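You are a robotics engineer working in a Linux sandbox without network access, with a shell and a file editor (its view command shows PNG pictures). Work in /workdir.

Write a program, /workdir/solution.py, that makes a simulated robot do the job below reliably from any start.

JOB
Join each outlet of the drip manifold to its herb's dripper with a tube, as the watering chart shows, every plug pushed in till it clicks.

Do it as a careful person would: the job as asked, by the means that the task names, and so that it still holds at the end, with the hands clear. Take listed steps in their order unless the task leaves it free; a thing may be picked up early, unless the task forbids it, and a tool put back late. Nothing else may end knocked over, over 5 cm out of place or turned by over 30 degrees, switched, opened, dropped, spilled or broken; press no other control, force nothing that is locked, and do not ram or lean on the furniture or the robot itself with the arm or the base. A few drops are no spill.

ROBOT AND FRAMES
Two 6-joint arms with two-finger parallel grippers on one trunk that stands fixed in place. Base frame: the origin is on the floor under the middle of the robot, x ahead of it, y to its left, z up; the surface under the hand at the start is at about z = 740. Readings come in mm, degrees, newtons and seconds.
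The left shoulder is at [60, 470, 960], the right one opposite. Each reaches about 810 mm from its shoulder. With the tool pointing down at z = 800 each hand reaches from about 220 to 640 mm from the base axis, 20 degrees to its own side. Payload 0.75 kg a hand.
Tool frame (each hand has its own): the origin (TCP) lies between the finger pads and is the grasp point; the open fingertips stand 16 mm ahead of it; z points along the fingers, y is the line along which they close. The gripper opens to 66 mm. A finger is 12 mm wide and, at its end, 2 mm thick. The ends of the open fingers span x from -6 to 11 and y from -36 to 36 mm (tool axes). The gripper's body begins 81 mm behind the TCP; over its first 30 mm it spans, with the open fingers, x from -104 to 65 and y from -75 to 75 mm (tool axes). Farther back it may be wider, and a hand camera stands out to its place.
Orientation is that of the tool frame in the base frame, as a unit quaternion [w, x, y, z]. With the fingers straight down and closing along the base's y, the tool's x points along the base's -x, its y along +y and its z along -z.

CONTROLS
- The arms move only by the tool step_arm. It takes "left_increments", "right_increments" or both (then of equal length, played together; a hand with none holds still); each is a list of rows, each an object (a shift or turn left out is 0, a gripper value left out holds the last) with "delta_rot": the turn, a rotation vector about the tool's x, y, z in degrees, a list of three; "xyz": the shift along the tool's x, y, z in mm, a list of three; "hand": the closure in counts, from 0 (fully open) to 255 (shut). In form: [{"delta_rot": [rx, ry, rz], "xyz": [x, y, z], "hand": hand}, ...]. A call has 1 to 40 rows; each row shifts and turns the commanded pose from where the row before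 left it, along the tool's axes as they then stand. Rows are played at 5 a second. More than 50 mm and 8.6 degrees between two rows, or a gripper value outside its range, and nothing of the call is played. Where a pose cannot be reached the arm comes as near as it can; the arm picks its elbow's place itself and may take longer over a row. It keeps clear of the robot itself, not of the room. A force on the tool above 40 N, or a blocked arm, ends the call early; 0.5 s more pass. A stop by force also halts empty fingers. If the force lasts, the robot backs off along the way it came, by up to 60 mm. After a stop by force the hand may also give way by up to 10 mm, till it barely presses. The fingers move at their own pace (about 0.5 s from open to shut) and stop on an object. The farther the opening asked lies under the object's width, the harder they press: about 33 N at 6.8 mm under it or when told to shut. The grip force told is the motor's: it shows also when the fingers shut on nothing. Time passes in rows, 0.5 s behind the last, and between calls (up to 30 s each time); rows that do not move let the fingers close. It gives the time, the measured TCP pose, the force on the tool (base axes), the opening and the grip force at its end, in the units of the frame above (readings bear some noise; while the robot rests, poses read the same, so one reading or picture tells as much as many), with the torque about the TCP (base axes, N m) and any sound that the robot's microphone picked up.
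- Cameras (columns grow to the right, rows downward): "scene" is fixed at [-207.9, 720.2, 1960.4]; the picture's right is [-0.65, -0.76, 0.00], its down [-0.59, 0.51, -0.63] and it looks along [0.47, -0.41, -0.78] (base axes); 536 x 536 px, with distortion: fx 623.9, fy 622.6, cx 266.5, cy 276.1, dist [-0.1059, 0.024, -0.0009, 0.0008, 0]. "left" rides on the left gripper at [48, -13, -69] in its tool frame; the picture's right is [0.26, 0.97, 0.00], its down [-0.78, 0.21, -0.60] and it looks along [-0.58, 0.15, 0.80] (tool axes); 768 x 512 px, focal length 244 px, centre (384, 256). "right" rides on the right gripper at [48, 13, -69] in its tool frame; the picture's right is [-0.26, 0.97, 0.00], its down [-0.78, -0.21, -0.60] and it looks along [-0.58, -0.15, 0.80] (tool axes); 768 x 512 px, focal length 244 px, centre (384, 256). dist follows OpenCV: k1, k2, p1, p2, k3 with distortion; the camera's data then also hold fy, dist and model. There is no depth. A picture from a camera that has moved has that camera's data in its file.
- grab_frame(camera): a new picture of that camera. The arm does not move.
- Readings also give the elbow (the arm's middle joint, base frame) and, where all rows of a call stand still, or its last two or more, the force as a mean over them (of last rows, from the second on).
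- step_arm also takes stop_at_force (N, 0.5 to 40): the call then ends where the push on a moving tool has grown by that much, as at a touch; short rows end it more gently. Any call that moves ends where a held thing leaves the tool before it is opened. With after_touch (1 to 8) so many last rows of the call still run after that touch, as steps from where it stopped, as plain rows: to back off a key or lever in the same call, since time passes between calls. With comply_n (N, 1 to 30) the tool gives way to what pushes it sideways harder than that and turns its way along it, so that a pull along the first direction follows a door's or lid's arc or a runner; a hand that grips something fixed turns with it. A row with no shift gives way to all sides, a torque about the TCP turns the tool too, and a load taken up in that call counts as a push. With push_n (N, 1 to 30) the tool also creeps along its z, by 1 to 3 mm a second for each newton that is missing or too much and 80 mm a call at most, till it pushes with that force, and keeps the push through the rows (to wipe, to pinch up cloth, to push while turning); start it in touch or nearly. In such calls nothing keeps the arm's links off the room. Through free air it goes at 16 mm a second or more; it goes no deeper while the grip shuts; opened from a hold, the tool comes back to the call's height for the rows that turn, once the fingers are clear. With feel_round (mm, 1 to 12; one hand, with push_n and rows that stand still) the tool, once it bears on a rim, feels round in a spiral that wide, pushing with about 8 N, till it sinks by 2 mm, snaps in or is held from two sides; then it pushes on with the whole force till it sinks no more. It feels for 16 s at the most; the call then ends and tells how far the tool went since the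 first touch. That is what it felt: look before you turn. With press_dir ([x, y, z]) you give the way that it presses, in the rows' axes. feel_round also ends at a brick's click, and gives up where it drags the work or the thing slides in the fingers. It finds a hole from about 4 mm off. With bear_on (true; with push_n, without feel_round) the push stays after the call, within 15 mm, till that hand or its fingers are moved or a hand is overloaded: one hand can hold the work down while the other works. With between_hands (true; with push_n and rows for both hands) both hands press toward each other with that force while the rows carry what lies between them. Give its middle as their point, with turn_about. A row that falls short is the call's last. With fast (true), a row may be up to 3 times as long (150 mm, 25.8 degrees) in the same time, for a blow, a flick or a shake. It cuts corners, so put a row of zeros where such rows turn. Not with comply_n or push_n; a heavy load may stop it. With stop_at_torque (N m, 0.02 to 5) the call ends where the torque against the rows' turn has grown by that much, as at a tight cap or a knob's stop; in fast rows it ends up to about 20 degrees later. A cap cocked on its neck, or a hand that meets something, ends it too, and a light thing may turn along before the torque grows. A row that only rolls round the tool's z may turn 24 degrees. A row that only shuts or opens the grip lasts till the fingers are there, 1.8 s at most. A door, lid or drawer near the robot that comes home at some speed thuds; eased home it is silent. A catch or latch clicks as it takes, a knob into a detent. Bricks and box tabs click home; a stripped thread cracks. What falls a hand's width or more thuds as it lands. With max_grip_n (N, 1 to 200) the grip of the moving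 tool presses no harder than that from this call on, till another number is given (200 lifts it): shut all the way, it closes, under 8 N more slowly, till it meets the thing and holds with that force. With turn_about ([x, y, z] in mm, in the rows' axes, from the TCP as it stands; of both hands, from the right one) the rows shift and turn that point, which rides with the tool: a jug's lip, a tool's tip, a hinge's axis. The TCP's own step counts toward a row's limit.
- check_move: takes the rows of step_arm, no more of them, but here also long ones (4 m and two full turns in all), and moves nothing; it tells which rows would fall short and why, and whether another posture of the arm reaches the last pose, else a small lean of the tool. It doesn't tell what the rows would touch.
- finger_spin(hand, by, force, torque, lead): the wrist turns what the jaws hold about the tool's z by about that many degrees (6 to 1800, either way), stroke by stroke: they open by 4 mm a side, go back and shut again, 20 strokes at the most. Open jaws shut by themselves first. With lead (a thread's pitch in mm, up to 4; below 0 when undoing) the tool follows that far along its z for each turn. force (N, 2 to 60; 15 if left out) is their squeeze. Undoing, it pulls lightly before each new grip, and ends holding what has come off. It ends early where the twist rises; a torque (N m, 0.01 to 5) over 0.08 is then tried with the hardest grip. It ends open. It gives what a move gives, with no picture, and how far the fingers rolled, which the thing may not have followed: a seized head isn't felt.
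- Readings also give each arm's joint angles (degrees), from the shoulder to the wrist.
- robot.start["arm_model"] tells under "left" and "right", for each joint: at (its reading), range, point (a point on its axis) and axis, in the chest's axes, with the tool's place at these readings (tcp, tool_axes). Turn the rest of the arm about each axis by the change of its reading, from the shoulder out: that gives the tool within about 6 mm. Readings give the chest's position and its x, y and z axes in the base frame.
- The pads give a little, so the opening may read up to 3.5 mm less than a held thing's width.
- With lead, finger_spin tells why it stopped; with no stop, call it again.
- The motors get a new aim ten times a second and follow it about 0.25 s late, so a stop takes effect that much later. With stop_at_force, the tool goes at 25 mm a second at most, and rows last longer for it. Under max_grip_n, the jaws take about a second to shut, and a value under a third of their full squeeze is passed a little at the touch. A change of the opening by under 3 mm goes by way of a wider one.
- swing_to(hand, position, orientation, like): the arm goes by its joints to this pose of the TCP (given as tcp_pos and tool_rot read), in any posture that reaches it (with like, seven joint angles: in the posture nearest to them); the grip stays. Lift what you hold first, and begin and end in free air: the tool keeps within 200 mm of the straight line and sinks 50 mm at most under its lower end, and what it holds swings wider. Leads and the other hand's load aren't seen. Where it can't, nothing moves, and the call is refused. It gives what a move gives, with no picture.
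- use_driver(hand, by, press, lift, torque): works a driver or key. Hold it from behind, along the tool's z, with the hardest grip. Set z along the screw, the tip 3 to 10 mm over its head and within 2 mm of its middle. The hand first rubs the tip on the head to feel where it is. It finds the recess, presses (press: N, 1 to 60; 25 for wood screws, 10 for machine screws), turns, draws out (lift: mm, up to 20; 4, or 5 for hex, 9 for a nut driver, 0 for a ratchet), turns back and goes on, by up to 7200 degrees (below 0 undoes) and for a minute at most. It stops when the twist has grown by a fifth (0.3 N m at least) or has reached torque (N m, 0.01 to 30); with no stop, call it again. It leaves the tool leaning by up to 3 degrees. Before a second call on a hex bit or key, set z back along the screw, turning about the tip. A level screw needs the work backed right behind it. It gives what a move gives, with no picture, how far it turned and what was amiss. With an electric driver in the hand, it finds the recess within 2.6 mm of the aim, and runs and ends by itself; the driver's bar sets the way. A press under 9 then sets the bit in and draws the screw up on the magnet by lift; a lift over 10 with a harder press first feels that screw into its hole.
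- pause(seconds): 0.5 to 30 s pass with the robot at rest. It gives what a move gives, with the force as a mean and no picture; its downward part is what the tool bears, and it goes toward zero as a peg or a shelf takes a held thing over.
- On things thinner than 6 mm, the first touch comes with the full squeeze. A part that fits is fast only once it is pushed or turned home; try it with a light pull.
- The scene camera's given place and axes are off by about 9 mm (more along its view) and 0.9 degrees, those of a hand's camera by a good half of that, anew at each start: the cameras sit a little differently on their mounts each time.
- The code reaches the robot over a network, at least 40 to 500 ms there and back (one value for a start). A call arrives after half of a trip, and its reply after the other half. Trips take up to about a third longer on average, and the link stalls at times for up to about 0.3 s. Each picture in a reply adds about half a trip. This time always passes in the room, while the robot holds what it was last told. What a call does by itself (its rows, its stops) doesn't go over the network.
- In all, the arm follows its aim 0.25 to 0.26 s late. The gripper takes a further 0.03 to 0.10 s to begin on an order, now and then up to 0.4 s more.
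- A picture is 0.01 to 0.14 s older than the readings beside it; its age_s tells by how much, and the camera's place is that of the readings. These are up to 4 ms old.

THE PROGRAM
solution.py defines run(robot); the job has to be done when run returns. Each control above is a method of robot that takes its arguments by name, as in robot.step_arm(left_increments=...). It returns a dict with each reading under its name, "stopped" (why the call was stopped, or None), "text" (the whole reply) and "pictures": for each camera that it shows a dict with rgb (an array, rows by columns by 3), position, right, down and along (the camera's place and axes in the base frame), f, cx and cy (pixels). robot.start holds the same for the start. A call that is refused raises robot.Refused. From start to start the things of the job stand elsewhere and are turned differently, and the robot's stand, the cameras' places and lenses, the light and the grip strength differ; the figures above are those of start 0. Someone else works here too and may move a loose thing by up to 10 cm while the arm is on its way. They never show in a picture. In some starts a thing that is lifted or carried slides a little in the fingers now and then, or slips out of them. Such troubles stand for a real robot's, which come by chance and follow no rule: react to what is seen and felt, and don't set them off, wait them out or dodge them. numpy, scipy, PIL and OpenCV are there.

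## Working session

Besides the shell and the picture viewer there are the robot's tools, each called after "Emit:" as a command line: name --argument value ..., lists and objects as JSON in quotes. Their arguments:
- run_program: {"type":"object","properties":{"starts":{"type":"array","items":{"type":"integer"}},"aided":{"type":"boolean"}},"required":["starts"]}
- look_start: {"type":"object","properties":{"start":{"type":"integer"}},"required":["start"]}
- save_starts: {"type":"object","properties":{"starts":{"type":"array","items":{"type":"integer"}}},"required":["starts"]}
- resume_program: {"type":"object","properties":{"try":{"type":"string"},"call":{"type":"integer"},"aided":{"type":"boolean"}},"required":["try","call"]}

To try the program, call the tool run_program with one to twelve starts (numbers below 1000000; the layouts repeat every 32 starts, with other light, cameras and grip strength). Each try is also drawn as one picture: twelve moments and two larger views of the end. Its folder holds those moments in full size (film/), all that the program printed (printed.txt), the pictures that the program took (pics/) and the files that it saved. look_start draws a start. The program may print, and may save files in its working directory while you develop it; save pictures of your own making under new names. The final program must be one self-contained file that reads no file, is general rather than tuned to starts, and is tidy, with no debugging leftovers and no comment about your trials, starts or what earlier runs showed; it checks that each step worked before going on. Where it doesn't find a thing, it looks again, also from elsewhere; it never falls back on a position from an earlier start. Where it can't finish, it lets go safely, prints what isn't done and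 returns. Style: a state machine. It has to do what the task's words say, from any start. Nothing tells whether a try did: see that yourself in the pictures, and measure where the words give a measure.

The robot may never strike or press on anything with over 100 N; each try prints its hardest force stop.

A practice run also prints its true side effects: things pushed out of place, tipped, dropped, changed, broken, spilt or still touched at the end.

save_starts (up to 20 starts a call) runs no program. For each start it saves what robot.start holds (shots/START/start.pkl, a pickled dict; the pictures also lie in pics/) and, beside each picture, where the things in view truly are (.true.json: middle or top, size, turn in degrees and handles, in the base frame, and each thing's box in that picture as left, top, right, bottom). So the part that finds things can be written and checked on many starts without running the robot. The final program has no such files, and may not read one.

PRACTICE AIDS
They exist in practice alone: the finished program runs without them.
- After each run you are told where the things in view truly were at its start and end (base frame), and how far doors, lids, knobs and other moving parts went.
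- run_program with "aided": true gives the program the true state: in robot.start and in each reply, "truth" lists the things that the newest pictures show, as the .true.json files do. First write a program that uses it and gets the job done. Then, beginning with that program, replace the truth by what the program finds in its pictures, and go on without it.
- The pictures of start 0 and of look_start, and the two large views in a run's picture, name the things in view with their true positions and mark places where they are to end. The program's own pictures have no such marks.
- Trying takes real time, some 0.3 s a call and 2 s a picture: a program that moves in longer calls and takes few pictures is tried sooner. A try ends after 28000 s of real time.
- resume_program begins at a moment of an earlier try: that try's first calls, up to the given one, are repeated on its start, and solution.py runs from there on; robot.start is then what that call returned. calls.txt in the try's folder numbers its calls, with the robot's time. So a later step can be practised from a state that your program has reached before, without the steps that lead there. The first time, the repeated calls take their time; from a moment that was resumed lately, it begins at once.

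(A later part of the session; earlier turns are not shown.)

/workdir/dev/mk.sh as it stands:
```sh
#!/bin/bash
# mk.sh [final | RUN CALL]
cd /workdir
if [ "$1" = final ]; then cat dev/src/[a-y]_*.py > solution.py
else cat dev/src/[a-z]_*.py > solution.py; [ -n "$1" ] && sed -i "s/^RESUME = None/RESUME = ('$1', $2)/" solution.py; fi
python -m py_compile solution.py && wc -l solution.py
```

```bash
cd /workdir/dev; cat src/m_job.py
```

```text
# --------------------------------------------------------------------------------------- job

MOST_SETBACKS, MOST_REPEATS, MOST_STOPS, MOST_CHECKS = 20, 3, 4, 3
SOCKET_LOOKS = ((0, 0, 0), (-60, 0, 25), (10, 25, 20), (10, -25, 20))
PLUG_LOOKS = ((0, 0, 35), (0, 45, 65), (0, -45, 85), (-30, 0, -15))
STEM_SHIFTS = (0, 0, 2.5, -2)
TAUT_FORCE, LOWEST_TAKE, NEAREST_TAKE = 12.5, 885.0, 50.0

# How the hands meet: the azimuth and change of pitch of the one that lets the plug hang,
# then the azimuths from which the other one first looks at that plug and then grips it.
MEETINGS = ((60, -20, 80, 35), (75, 0, 80, 45), (75, 0, 90, 75), (90, 15, 80, 40))


class State(Enum):
    SURVEY = auto()
    CHOOSE = auto()
    FETCH = auto()
    PRESENT = auto()
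    TAKE = auto()
    SWAP = auto()
    CARRY = auto()
    INSERT = auto()
    LOCATE = auto()
    UNPLUG = auto()
    RECOVER = auto()
    LET_GO = auto()
    CHECK = auto()
    DONE = auto()


class Job:
    """The state machine. Each state's method does its step, checks it and gives the next state.

    links gives the dripper of each outlet, and outlet is the one that is being worked on.
    The right hand plugs the drippers from number split on, the left hand all other sockets.
    setbacks counts what has gone wrong with it, repeats what has since the last step ahead.
    hanging is where its free plug is expected, and hoist how far from the usual place it has to be held.
    """

    def __init__(self, robot):
        self.robot = robot
        self.arms = self.left, self.right = Arm(robot, "left"), Arm(robot, "right")
        self.left.partner, self.right.partner = self.right, self.left
        self.rows = self.outlets, self.drippers = outlet_row(), dripper_row()
        self.links, self.chart_stand, self.split = {}, None, 3
        self.outlet, self.hanging, self.hoist = None, None, np.zeros(3)
        self.setbacks = self.repeats = self.checks = 0
        self.abandoned, self.failed_picks = set(), []

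    def run(self, state=State.SURVEY):
        while state is not State.DONE:
            state = self.advance(state)
        self.report()

    def advance(self, state):
        try:
            return getattr(self, state.name.lower())()
        except (Setback, ValueError, self.robot.Refused) as setback:
            print(f"{state.name}: {setback}")
            return self.answer_to(setback)

    def answer_to(self, setback):
        """The state that deals with a setback. After too many, the tube is laid down and left."""
        self.setbacks += 1
        self.repeats += 1
        if self.setbacks > MOST_SETBACKS + 3 or self.stops > MOST_STOPS:
            return State.DONE
        if self.setbacks >= MOST_SETBACKS or self.stops == MOST_STOPS or isinstance(setback, Tangle):
            return State.LET_GO
        if isinstance(setback, Snag):
            return State.SWAP
        return State.LOCATE if isinstance(setback, Moved) and self.repeats > 1 else State.RECOVER

    @property
    def stops(self):
        return max(arm.stops for arm in self.arms)

    def report(self):
        if not self.links:
            print("Not done: the chart and the sockets were not made out, so no tube is plugged in.")
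        for outlet, dripper in sorted(self.links.items()):
            if outlet not in self.outlets.taken or dripper not in self.drippers.taken:
                print(f"Not done: outlet {outlet + 1} is not joined to its dripper.")

    # ---- where the work on the present tube stands

    @property
    def ends(self):
        """Hand, row and number for each of the tube's sockets, in the order of work."""
        dripper = self.links[self.outlet]
        return ((self.right if dripper >= self.split else self.left, self.drippers, dripper),
                (self.left, self.outlets, self.outlet))

    @property
    def open_ends(self):
        return [(arm, row, number) for arm, row, number in self.ends if number not in row.taken]

    @property
    def half_done(self):
        return len(self.open_ends) == 1

    @property
    def inserter(self):
        return self.open_ends[0][0]

    @property
    def loaded(self):
        return [arm for arm in self.arms if arm.holds]

    @property
    def giver(self):
        if not self.loaded:
            raise Setback("the tube has slipped from the hand")
        return self.loaded[0]

    def socket_for(self, arm):
        """The next socket that this hand plugs; None if it only has to hold the tube."""
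        return next(((row, number) for owner, row, number in self.open_ends if owner is arm), None)

    def suits(self, arm, load, by_plug):
        """Whether the hand can do its share with this hold."""
        if self.socket_for(arm) is None:
            return not by_plug and load.middle[0] - PAD_MIDDLE < LONGEST_GOOD_TAIL
        return by_plug and approach(arm, load, *self.socket_for(arm)) is not None

    def is_ready(self, arm):
        return arm.holds and self.suits(arm, arm.load, arm.by_plug)

    def inserting_azimuth(self):
        arm, row, number = self.open_ends[0]
        if not self.is_ready(arm):
            raise Setback(f"the plug does not get to its {row.name} as it sits in the {arm.side} hand")
        return approach(arm, arm.load, row, number)

    def next_step(self):
        """The step that follows from what is plugged in and what the hands hold."""
        if not self.links:
            return State.SURVEY
        if self.outlet is None or not self.open_ends:
            return State.CHOOSE
        if not self.loaded:
            return State.UNPLUG if self.half_done else State.FETCH
        if self.half_done:
            return State.CARRY if self.is_ready(self.inserter) else State.PRESENT
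        if len(self.loaded) == 1:
            return State.PRESENT
        return State.CARRY if all(map(self.is_ready, self.arms)) else State.SWAP

    def is_seated(self, picture, plug):
        """Whether a plug that was found in this picture is one of those that sit in their sockets."""
        sight = plug.middle - picture.position
        seats = [row.sockets()[n] + SEAT_HEIGHT * UP - picture.position for row in self.rows for n in row.taken]
        return any(angle_between(sight, seat) < 3.5 and norm(sight) > 0.6 * norm(seat) for seat in seats)

    def require_hold(self, *arms):
        for arm in arms:
            if not arm.holds:
                raise Setback(f"the {'plug' if arm.by_plug else 'tube'} has slipped from the {arm.side} hand")

    # ---- the states, each with its helpers

    def survey(self):
        """Calibrates the hands on the sockets, and reads the chart and the labels."""
        shift = variant(VIEW_SHIFTS, self.setbacks)
        pictures, labels = {arm: [] for arm in self.arms}, []
        for arm in self.arms:
            arm.offsets, arm.tool_shift = np.zeros(6), np.zeros(3)
        play({arm: [{"hand": 0}] for arm in self.arms})
        for index in range(2):
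            travel({arm: view_pose(TABLE_VIEWS[arm.side][index], shift) for arm in self.arms})
            for arm in self.arms:
                pictures[arm].append(arm.look())
        for arm in (self.right, self.left):
            calibrate_colours(arm, pictures[arm])
            for view in ROW_VIEWS[arm.side]:
                arm.move(arm.eased(*view_pose(view, shift)))
                pictures[arm].append(arm.look())
            arm.move(arm.eased(*view_pose(LABEL_VIEWS[arm.side], shift)))
            labels.append(arm.look())
            if arm is self.right:
                arm.move(arm.eased(*view_pose(CHART_VIEW, shift)))
                chart = arm.look()
            park(arm)
            calibrate_mount(arm, pictures[arm] + labels[-1:])
        calibrate_joints(self.arms, *self.rows, pictures[self.right] + pictures[self.left])
        for picture in labels + [chart]:
            picture.place()
        self.chart_stand = find_chart(chart)
        self.links = match_labels(chart_words(chart, self.chart_stand), labels, self.drippers)
        self.split = max((3, 4, 2, 5, 1), key=self.drippers_in_reach)
        return State.CHOOSE

    def drippers_in_reach(self, split):
        """In how many ways the hands get at their drippers when these are shared out like this."""
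        return sum(approach(self.right if number >= split else self.left, plug_grip(pitch), self.drippers, number)
                   is not None for number in range(6) for pitch in (57, 67))

    def choose(self):
        """Picks the next link. Each hand works outward from the middle, so no tube is in its way."""
        outlet_of = {dripper: outlet for outlet, dripper in self.links.items()}
        for dripper in (*range(self.split, 6), *reversed(range(self.split))):
            self.outlet = outlet_of[dripper]
            if self.open_ends and self.outlet not in self.abandoned:
                self.setbacks = self.repeats = 0
                return self.next_step()
        self.outlet = None
        return State.CHECK if self.checks < MOST_CHECKS else State.DONE

    def drawback(self, arm, pick):
        """What speaks against a pick beyond its own cost: extra steps, failures there, a long reach."""
        suited = self.suits(arm, pick.load(pick.pose(0)), pick.by_plug)
        failures = sum(norm(pick.point - point) < 20 for point in self.failed_picks)
        return 2 * (not suited) + 2.5 * failures + max(pick.point[0] - 400, 0) / 400

    def best_pick(self, picture, earlier=None, reach=np.inf):
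        """The best way to grip a loose tube in the picture, or None; it keeps close to an earlier one."""
        obstacles = Obstacles(self.rows, self.chart_stand)
        picks = [pick for plug in plugs_on_table(picture, earlier and earlier.plug.middle, reach)
                 if obstacles.clearance(plug.middle[None]) > 3 and not self.is_seated(picture, plug)
                 for pick in ways_to_pick(picture, plug)]
        for pick in picks:
            pick.cost += self.drawback(picture.arm, pick)
            if earlier:
                pick.cost += norm(pick.point - earlier.point) / 20 + norm(turn_of(pick.axes.T @ earlier.axes)) / 20
        return next((pick for pick in sorted(picks, key=lambda pick: pick.cost)
                     if can_pick(picture.arm, pick, obstacles)), None)

    def search(self):
        """The hand that has found a loose tube, and its way to grip it. It grows less choosy with each look."""
        places = [(arm, view) for arm in (self.inserter.partner, self.inserter)
                  for view in TABLE_VIEWS[arm.side] + MIDDLE_VIEWS[arm.side]]
        found = []
        for looks, (arm, view) in enumerate(places):
            park(arm.partner)
            arm.open_to(FULL_OPENING)
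            arm.move(arm.eased(*view_pose(view, variant(VIEW_SHIFTS, self.repeats))))
            pick = self.best_pick(arm.look())
            found = sorted(found + [(arm, pick)] * bool(pick), key=lambda entry: entry[1].cost)
            if found and found[0][1].cost < 1 + 3 * min(looks, 1) + looks:
                break
        if not found:
            raise Setback("no tube is found that can be gripped")
        return found[0]

    def fetch(self):
        """A hand grips a tube, by a plug or a little behind it, and lifts it."""
        arm, pick = self.search()
        park(arm.partner)
        for gap, reach in ((90, 60), (30, 22)):
            if gap > 50 or pick.tail < LONGEST_GOOD_TAIL:
                arm.move(arm.eased(*pick.viewing_pose(gap)))
                picture = arm.look()
                closer = self.best_pick(picture, pick, reach)
                if closer is None and is_gone(picture, pick.plug):
                    raise Setback("the tube is not where it was")
                pick = closer or pick
        self.failed_picks.append(pick.point)
        shut_on(arm, pick)
        if not arm.holds:
            raise Setback("the fingers have not shut on one tube")
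        arm.move(pick.pose(40), arm.eased(*shifted(pick.pose(0), [-20, 0, 200])),
                 inward_pose(arm, (330, pick.point[1], 1170), 25, 10 if pick.by_plug else 30), step=30)
        self.require_hold(arm)
        self.failed_picks.pop()
        self.repeats, self.hoist = 0, np.zeros(3)
        if pick.by_plug:
            arm.load = plug_in_hand(arm.look(), arm.load)
        return self.next_step()

    def present(self):
        """The hand that has the tube holds the next plug where the other hand can take over.

        That is the plug at the far end, or the near one once the far one is plugged in.
        """
        giver = self.giver
        if self.half_done:
            outlet, dripper = self.outlets.sockets()[self.outlet], self.drippers.sockets()[self.links[self.outlet]]
            place = np.array([outlet[0] - 80, min(0.65 * dripper[1] + 0.35 * outlet[1], 190), 905])
            pitch = min(giver.load.pitch, TUBE_PITCH) - variant((0, 12, -8, 20), self.repeats)
            pose = first_with_room(giver, (upright(giver.load, place + [0, giver.sign * aside, 0], azimuth, pitch)
                                           for aside in (0, 30, 60) for azimuth in -giver.sign * (85 + LEEWAY)))
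            giver.move(giver.eased(*shifted(pose, 90 * UP)), pose, step=25)
            self.hanging = Plug(giver.load.carried_by(*pose).middle, -UP)
        else:
            azimuth, change = variant(MEETINGS, self.repeats)[:2]
            pitch, drop = (20, 250) if giver.by_plug else (np.interp(giver.load.middle[0], (70, 110), (40, 20)), 220)
            place = np.clip(self.outlets.middle[0] - 115, 290, 310), 65 * giver.sign, 1195
            pose = inward_pose(giver, place + self.hoist, azimuth, pitch + change + self.hoist[2] / 4)
            if self.repeats:
                giver.move(inward_pose(giver, (330, 220 * giver.sign, 1195), 50, pitch), step=30)
            giver.move(pose, step=30)
            self.hanging = Plug(pose[0] - self.hoist + 66 * heading(-giver.sign * azimuth) - drop * UP, -UP)
        self.require_hold(giver)
        return State.TAKE

    def presented_plug(self, picture):
        """The plug in the picture that is likeliest to be the presented one, or None."""
        giver, reach = picture.arm.partner, 70 if self.half_done else 140
        top = giver.position[2] - max(100, 0.8 * giver.load.middle[0] + 30)
        low, high = (860, np.inf) if self.half_done else (805, top)
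        found = [(plug, tube_likeness(picture, plug)) for plug in plugs_in_air(picture, self.hanging, reach)
                 if low < plug.middle[2] < high and plug.axis[2] < -0.45 and not self.is_seated(picture, plug)]
        sights = [plug.middle - picture.position for plug, tube in found
                  if plug.quality > 0.75 and plug.axis[2] < -0.65 and tube > 0.45]
        if not self.half_done and any(angle_between(*pair) > 6 for pair in combinations(sights, 2)):
            raise Tangle("two tubes hang from the hand")
        rated = [(3 * plug.quality + 2 * tube - norm(plug.middle - self.hanging.middle) / reach, plug)
                 for plug, tube in found if tube > 0.2]
        return max(rated, key=lambda entry: entry[0])[1] if rated else None

    def hanging_plug(self, arm, azimuths):
        """The presented plug as the free hand finds it."""
        for shift in PLUG_LOOKS:
            arm.move(pose_facing(arm, self.hanging.middle + about_z(azimuths[0]) @ shift, azimuths, 110))
            self.require_hold(arm.partner)
            plug = self.presented_plug(arm.look())
            if plug:
                return plug if self.half_done else self.clear_of_manifold(still_plug(arm, plug, 70))
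        raise Setback("no hanging plug is found")

    def clear_of_manifold(self, plug):
        """Passes a hanging plug that can be taken there; any other has to be held higher or farther back."""
        room = (self.outlets.middle - plug.middle[:2]) @ heading(self.outlets.azimuth + 90)[:2]
        change = (room < NEAREST_TAKE) * (room - 75), 0, (plug.middle[2] < LOWEST_TAKE) * 0.6 * (940 - plug.middle[2])
        before, self.hoist = self.hoist, np.clip(self.hoist + change, -40, 80)
        if norm(self.hoist - before) > 8:
            raise Setback("the plug hangs too near the manifold")
        return plug

    def take(self):
        """The free hand grips the presented plug, which it has seen from two sides, or the tube above it."""
        giver, arm = self.giver, self.giver.partner
        aside, ahead = (70, 85) if self.half_done else variant(MEETINGS, self.repeats)[2:]
        azimuths, sides = (-arm.sign * (azimuth + LEEWAY) for azimuth in (ahead, aside))
        if self.half_done and giver.by_plug:
            take_tube(arm, giver.load.carried_by(*giver.pose), (44, 50, BEST_TAIL), azimuths)
        else:
            arm.open_to(FULL_OPENING)
            plug = self.hanging_plug(arm, sides)
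            arm.move(pose_facing(arm, plug.middle, sides, 60), step=25)
            side_view = sight_plug(arm, Plug(plug.middle, unit(2 * plug.axis - UP)), 60)
            if self.socket_for(arm):
                best = 60 if self.half_done else 68
                grips = map(plug_grip, sorted(GRIP_PITCHES, key=lambda pitch: abs(pitch - best)))
                grips = [grip for grip in grips if self.suits(arm, grip, True)]
                take_plug(arm, side_view, grips, azimuths)
            else:
                arm.move(pose_facing(arm, side_view[1].middle, azimuths, 40), step=25)
                plug = merged([side_view, sight_plug(arm, side_view[1], 30)])
                take_tube(arm, plug, [BEST_TAIL], azimuths)
        if not self.is_ready(arm):
            arm.load = None
            raise Setback("the plug sits badly between the fingers")
        if self.half_done:
            giver.open_to(36)
            park(giver)
        else:
            arm.move(arm.eased(*shifted(arm.pose, [0, 60 * arm.sign, 0])), step=25)
        self.repeats = 0
        return self.next_step()

    def way_to_socket(self, arm, row, number):
        """Places from the front of the table to near a socket, round the tubes that are plugged in."""
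        top, front = row.sockets()[number], self.outlets.middle[0] - 75
        if row is self.outlets:
            return [np.array([front, top[1], 905]), top + 90 * UP - 30 * heading(row.azimuth + 90)]
        near = top + 75 * UP - 45 * heading(row.azimuth + 90 - arm.sign * row.slants[0])
        taken = [each.sockets()[n][1] for each in self.rows for n in each.taken]
        aside = arm.sign * max(arm.sign * y + 60 for y in taken + [top[1] - 20 * arm.sign])
        return [np.array([front, aside, 950]), np.array([near[0], aside, 925]), near]

    def lead_through(self, places, azimuth, pitch):
        """The inserter takes its plug through these places; a hand that holds the other end comes along."""
        arm, escort, legs = self.inserter, self.inserter.partner, []
        for place in places:
            pose = arm.eased(*upright(arm.load, place, azimuth, pitch))
            legs.append({arm: pose, escort: escort_pose(escort, pose)} if escort.holds else {arm: pose})
        if escort.holds and escort.position[2] < arm.position[2]:
            legs.insert(0, side_by_side(arm, escort))
        travel(*legs, step=25)

    def draw_back(self):
        """Takes a plug that is on its way to a dripper back to the front of the table."""
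        if not self.half_done and self.inserter.position[0] > self.outlets.middle[0] - 20:
            way = self.way_to_socket(*self.open_ends[0])
            self.lead_through(way[::-1], azimuth_of(self.inserter.axes[:, 2]), 45)

    def swap(self):
        """A hand whose hold does not suit lets go, so that its end hangs from the other hand."""
        self.draw_back()
        other, keeper = sorted(self.arms, key=lambda arm: (self.is_ready(arm), arm is not self.inserter))
        passing = [side_by_side(keeper, other)] if keeper.position[2] < other.position[2] else []
        travel(*passing, side_by_side(other, keeper), step=25)
        self.require_hold(keeper)
        other.open_to(TAKING_OPENING)
        park(other)
        return State.PRESENT

    def carry(self):
        """The plug is brought to where the camera has a good view of its socket."""
        arm, row, number = self.open_ends[0]
        azimuth, way = self.inserting_azimuth(), self.way_to_socket(arm, row, number)
        if self.half_done:
            park(arm.partner)
        if norm((arm.position - way[-1])[:2]) < 80 and arm.position[2] < way[-1][2] + 50:
            way = way[-1:]
        way[-1] = way[-1] + about_z(azimuth) @ variant(SOCKET_LOOKS, self.repeats)
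        carriers = self.loaded
        self.lead_through(way, azimuth, 38 if row is self.outlets else min(arm.load.pitch, 55))
        self.require_hold(*carriers)
        if not self.half_done and min(self.left.force, self.right.force) > TAUT_FORCE:
            raise Snag("the tube is taut between the hands")
        return State.INSERT

    def insert(self):
        """The hand pushes its plug into the socket till it clicks, and lets go."""
        arm, row, number = self.open_ends[0]
        pictures, top = [arm.look()], row.sockets()[number]
        arm.load = plug_in_hand(pictures[0], arm.load)
        if row is self.outlets:
            follow_row(pictures, row, [block_fit(pictures[0])])
            if norm(row.sockets()[number] - top) > 25:
                raise Setback("the manifold has been moved")
        top, azimuth = row.sockets()[number], self.inserting_azimuth()
        arm.move(arm.eased(*pose_over(arm, top - 10 * heading(azimuth), azimuth, 28, min(arm.load.pitch, 55))), step=15)
        pictures.append(arm.look())
        self.require_hold(arm)
        arm.load = plug_in_hand(pictures[-1], arm.load)
        azimuth = self.inserting_azimuth()
        top = socket_top(pictures, row, top, 10)
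        push_home(arm, top + variant(STEM_SHIFTS, self.repeats) * heading(azimuth), azimuth)
        row.taken.add(number)
        self.repeats = 0
        arm.open_to(row.finger_room)
        clear = shifted(arm.pose, 12 * UP - 40 * heading(azimuth))
        arm.move(arm.eased(*clear), step=10)
        arm.move(arm.eased(*shifted(clear, 40 * UP - 60 * heading(azimuth))))
        return self.next_step()

    def locate(self):
        """The hand looks from two places before the manifold where the row of sockets has got to."""
        arm, row, _ = self.open_ends[0]
        self.draw_back()
        pictures = []
        for aside in (30, -30):
            place = np.array([self.outlets.middle[0] - 70, row.middle[1] + arm.sign * aside, row.height + 130])
            self.lead_through([place], -arm.sign * 15, 22)
            pictures.append(arm.look())
        follow_row(pictures, row, [block_fit(picture) for picture in pictures if row is self.outlets])
        return State.RECOVER

    def unplug(self):
        """The loose end of a half-plugged tube may lie out of reach, so the tube is taken by its other plug."""
        arm, row, number = next(end for end in self.ends if end not in self.open_ends)
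        seated = Plug(row.sockets()[number] + SEAT_HEIGHT * UP, -UP)
        grip = plug_grip(variant((59, 53, 65, 47), self.repeats))
        azimuth = approach(arm, grip, row, number)
        if azimuth is None:
            raise Setback(f"the {arm.side} hand does not get at {row.name} {number + 1}")
        park(arm.partner)
        arm.open_to(row.finger_room)

        def beside(rise, back, pitch=None):
            return arm.eased(*upright(grip, seated.middle + rise * UP - back * heading(azimuth), azimuth, pitch))

        way = self.way_to_socket(arm, row, number)[:-1]
        arm.move(*(arm.eased(*upright(grip, place, azimuth, 45)) for place in way), beside(70, 75, 40), step=25)
        if has_come_free([arm.look()], row, number):
            row.taken.discard(number)
            raise Setback(f"the plug has come out of its {row.name}")
        arm.move(beside(12, 40), step=25)
        seen = sight_plug(arm, seated, 25)[1]
        seated.middle[:2] = seen.middle[:2]
        arm.settle(*upright(grip, seated.middle, azimuth), tolerance=2, step=10)
        expected = seated.seen_from(*arm.pose).between_pads()
        arm.open_to(0)
        arm.relax()
        arm.load, arm.by_plug = replace(expected, quality=0), True
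        if not (arm.holds and pull_up(arm) and arm.holds):
            arm.load = None
            raise Setback("the plug does not come out")
        row.taken.discard(number)
        arm.move(beside(150, 10, 50), beside(330, 60, 35), step=20)
        self.require_hold(arm)
        arm.load = plug_in_hand(arm.look(), arm.load)
        self.repeats = 0
        return self.next_step()

    def park_empty_hands(self):
        for arm in self.arms:
            if not arm.holds:
                arm.open_to(max(arm.opening, 27))
                park(arm)

    def recover(self):
        """Hands without a hold get out of the way. A step that keeps failing is begun with a new grip."""
        self.left.rest(1)
        self.park_empty_hands()
        state = self.next_step()
        if self.repeats <= MOST_REPEATS:
            return state
        self.repeats = 0
        if state is State.CARRY:
            return State.PRESENT if self.half_done else State.SWAP
        return State.LET_GO

    def lay_down(self, arm):
        """Lays a free tube out on the hand's own side, or the end of a plugged one before the manifold."""
        if self.half_done:
            x, y = self.outlets.middle[0] - 100, self.outlets.middle[1] + 40 * arm.sign
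            way = [((x, y, 940), 60, 20), ((x, y, 815), 80, 0)]
        else:
            y = self.drippers.middle[1] + 320 * arm.sign
            way = [((330, y, 1150), 25, 30), ((520, y, 980), 15, 25), ((335, y, 805), 15, 0)]
        arm.move(*(inward_pose(arm, *stop) for stop in way), step=25)

    def let_go(self):
        """Lays down what the hands hold, to begin this tube anew or to leave it undone."""
        try:
            self.park_empty_hands()
            if len(self.loaded) == 2:
                self.swap()
            for arm in self.loaded:
                self.lay_down(arm)
        finally:
            for arm in self.loaded:
                arm.open_to(30)
        self.park_empty_hands()
        if self.stops >= MOST_STOPS or self.setbacks >= MOST_SETBACKS and self.outlet is None:
            return State.DONE
        if self.setbacks >= MOST_SETBACKS:
            self.abandoned.add(self.outlet)
            self.outlet = None
        return self.next_step()

    def check(self):
        """Looks whether a socket has come free again, and leaves the hands clear."""
        self.checks += 1
        x, y = self.outlets.middle
        pictures = []
        for arm in self.arms:
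            park(arm.partner)
            arm.open_to(FULL_OPENING)
            arm.move(inward_pose(arm, (x - 115, y + 70 * arm.sign, 950), 20, 30))
            pictures.append(arm.look())
        park(self.right)
        freed = [(row, number) for row in self.rows for number in row.taken if has_come_free(pictures, row, number)]
        for row, number in freed:
            row.taken.discard(number)
        return State.CHOOSE if freed else State.DONE


def run(robot):
    Job(robot).run()
```

```bash
cd /workdir/dev; (M=0 python sim.py 0 20 0.1 "(0.6,0.3,0.1)" 2>&1 | tail -25) & (M=1 SLIP=0.3 python sim.py 0 20 0.1 "(0.6,0.3,0.1)" 2>&1 | tail -25 > /tmp/s1.txt); wait; echo; cat /tmp/s1.txt
```

```text
4 316 3/12 fptcici fptcici fptcici fptciptci!ci fptciptci fptSptci!ciptci!ci k ['l4/65', 'l4/65', 'l4/65', 'r56/90', 'r52/90', 'r116/90'] OK
5 320 3/12 fptcici!ci fptcici!ci!ci fptSptcici fptciptci fptciptci fptciptci k ['l4/65', 'l4/65', 'l48/90', 'r56/90', 'r56/90', 'r56/90'] OK
6 297 3/12 fptci!cici fptcici fptSptcici!ci fptci!ciptci fptciptci fptciptci k ['l4/65', 'l4/75', 'l56/90', 'r56/90', 'r56/90', 'r56/90'] OK
7 290 3/12 fptcici fptcici fptSptcici fptciptci fptciptci fptciptci k ['l4/65', 'l4/65', 'l56/90', 'r56/90', 'r56/90', 'r56/90'] OK
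8 288 3/12 fptcici fptcici fptci!cici fptciptci fptciptci fptciptci k ['l4/65', 'l4/75', 'l4/75', 'r56/90', 'r56/90', 'r56/90'] OK
9 355 3/12 fptSpt!ptcici!ci fptSptci!cici fptSptci!cici fptci!ciptci fptciptci fpt!ptciptci k ['l56/90', 'l56/90', 'l56/90', 'r56/90', 'r56/90', 'r56/90'] OK
10 320 3/12 fptcici fptcici fptSptcici fptciptci fptciptci fptSptciptci!ci k ['l4/65', 'l4/65', 'l56/90', 'r56/90', 'r56/90', 'l4/105'] OK
11 286 3/12 fptcici fptcici fptcici fptciptci!ci fptciptci fptciptci k ['l4/65', 'l4/65', 'l4/70', 'r56/90', 'r56/90', 'r56/90'] OK
12 290 3/12 fptcici fptcici fptSptcici fptciptci fptciptci fptciptci k ['l4/65', 'l4/65', 'l44/90', 'r56/90', 'r56/90', 'r56/90'] OK
13 325 3/12 fptcici fptci!cici fptSptcici fptciptci!ci fptciptci!ci fptSptciptci k ['l4/65', 'l4/75', 'l52/90', 'r56/90', 'r56/90', 'r116/90'] OK
14 371 3/12 fpt!ptcici fptSptcici fptSptcici!ci!ci fptciptci!ci!ci fptci!ciptci!ci fptci!ci!ciptci k ['l4/65', 'l56/90', 'l56/90', 'r56/90', 'r56/90', 'r56/90'] OK
15 290 3/12 fptcici fptcici fptSptcici fptciptci fptciptci fptciptci k ['l4/65', 'l4/65', 'l56/90', 'r56/90', 'r56/90', 'r56/90'] OK
16 296 4/12 fptcici fptcici fptciptci fptciptci fptciptci fptciptci k ['l4/65', 'l4/65', 'r56/90', 'r56/90', 'r56/90', 'l4/65'] OK
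17 285 3/12 fptcici!ci fptcici fptcici fptci!ciptci fptci!ciptci fptciptci k ['l4/65', 'l4/65', 'l4/65', 'r56/90', 'r56/90', 'r56/90'] OK
18 286 3/12 fptcici fptcici fptcici fptcipt!ptci fptciptci fptci!ciptci k ['l4/65', 'l4/65', 'l4/65', 'r56/90', 'r56/90', 'r44/90'] OK
19 301 3/12 fptcici!ci?!ci fptcici fptcici fptci!ci?!ciptci fptci!ciptci fptciptci k ['l4/65', 'l4/65', 'l4/65', 'r56/90', 'r56/90', 'r52/90'] OK
('fing', 'CARRY') 1 seeds; worst 7 (14, ('left', array([516., 294., 879.])))
('fing', 'FETCH') 7 seeds; worst 3 (19, ('right', array([461., -96., 787.])))
('obst', 'CARRY') 2 seeds; worst 5 (0, ('left', array([542., 127., 877.])))
('obst', 'FETCH') 13 seeds; worst 4 (8, ('left', array([464., 306., 756.])))
('obst', 'INSERT') 20 seeds; worst 0 (0, ('right', array([543.,  25., 873.])))
28 INSERT: moved
19 INSERT: the plug has not clicked
3 TAKE: the plug hangs too near the manifold
1 TAKE: the left hand does not get at the hanging plug

5 320 3/12 fptcici!ci fptcici!ci!ci fptSptcici fptciptci fptciptci fptciptci k ['l4/65', 'l4/65', 'l48/90', 'r56/90', 'r56/90', 'r56/90'] OK
6 363 3/12 fptci!cici fptcici fptSptcici!ci fptci!ciptci fptciptci fptci!uptci!uptciptci k ['l4/65', 'l4/75', 'l56/90', 'r56/90', 'r56/90', 'r56/90'] OK
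7 290 3/12 fptcici fptcici fptSptcici fptciptci fptciptci fptciptci k ['l4/65', 'l4/65', 'l56/90', 'r56/90', 'r56/90', 'r56/90'] OK
8 321 3/12 fptcici fptcici fptci!cici fptciptci fptci!uptciptci fptciptci k ['l4/65', 'l4/75', 'l4/75', 'r56/90', 'r56/90', 'r56/90'] OK
9 332 3/12 fptSptcici fptSptcici fptSptcici fptciptci!ci!ci fptciptci fptciptci k ['l56/90', 'l56/90', 'l56/90', 'r56/90', 'r56/90', 'r56/90'] OK
10 352 3/12 fptcici fptcici fptSptcici fptciptci fptciptci fptSptci!uptci!ciptci k ['l4/65', 'l4/65', 'l56/90', 'r56/90', 'r56/90', 'l4/105'] OK
11 409 3/12 fptcici fptcici fptcici fptci!uptci!ciptci fptci!uptci!uptci!ci?!ciptci fptci!ciptci k ['l4/65', 'l4/65', 'l4/70', 'r56/90', 'r56/90', 'r56/90'] OK
12 323 3/12 fptcici fptcici fptSptcici fptciptci fptciptci fptci!uptciptci k ['l4/65', 'l4/65', 'l44/90', 'r56/90', 'r56/90', 'r56/90'] OK
13 325 3/12 fptcici fptci!cici fptSptcici fptciptci!ci fptciptci!ci fptSptciptci k ['l4/65', 'l4/75', 'l52/90', 'r56/90', 'r56/90', 'r116/90'] OK
14 419 3/12 fptcici fptSptcici fptSptcici fptci!ci!uptciptci!ci fptci!ciptci!ci fptci!ci!ci!uptciptci!ci k ['l4/65', 'l56/90', 'l56/90', 'r56/90', 'r56/90', 'r56/90'] OK
15 290 3/12 fptcici fptcici fptSptcici fptciptci fptciptci fptciptci k ['l4/65', 'l4/65', 'l56/90', 'r56/90', 'r56/90', 'r56/90'] OK
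16 342 4/12 fptcici fptcici fptciptci fptciptci fptci!uptciptci!ci fptci!ciptci k ['l4/65', 'l4/65', 'r56/90', 'r56/90', 'r56/90', 'l4/65'] OK
17 285 3/12 fptcici!ci fptcici fptcici fptci!ciptci fptci!ciptci fptciptci k ['l4/65', 'l4/65', 'l4/65', 'r56/90', 'r56/90', 'r56/90'] OK
18 327 3/12 fptcici fptcici fptcici fptcipt!ptci fptciptci fptci!ci!uptci!ciptci k ['l4/65', 'l4/65', 'l4/65', 'r56/90', 'r56/90', 'r44/90'] OK
19 301 3/12 fptcici!ci?!ci fptcici fptcici fptci!ci?!ciptci fptci!ciptci fptciptci k ['l4/65', 'l4/65', 'l4/65', 'r56/90', 'r56/90', 'r52/90'] OK
('fing', 'CARRY') 2 seeds; worst 6 (4, ('left', array([515., 315., 879.])))
('fing', 'FETCH') 7 seeds; worst 3 (19, ('right', array([461., -96., 787.])))
('fing', 'UNPLUG') 13 seeds; worst 0 (0, ('left', array([530., 148., 862.])))
('obst', 'CARRY') 2 seeds; worst 5 (14, ('left', array([502., 158., 878.])))
('obst', 'FETCH') 13 seeds; worst 4 (8, ('left', array([464., 306., 756.])))
('obst', 'INSERT') 20 seeds; worst 0 (0, ('right', array([543.,  25., 873.])))
('obst', 'UNPLUG') 8 seeds; worst 0 (0, ('left', array([544., 123., 844.])))
31 INSERT: moved
20 INSERT: the plug has not clicked
1 TAKE: the left hand does not get at the hanging plug
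```

```bash
cd /workdir/dev; ./mk.sh; cp -r src src_039
```

```text
2267 solution.py
```

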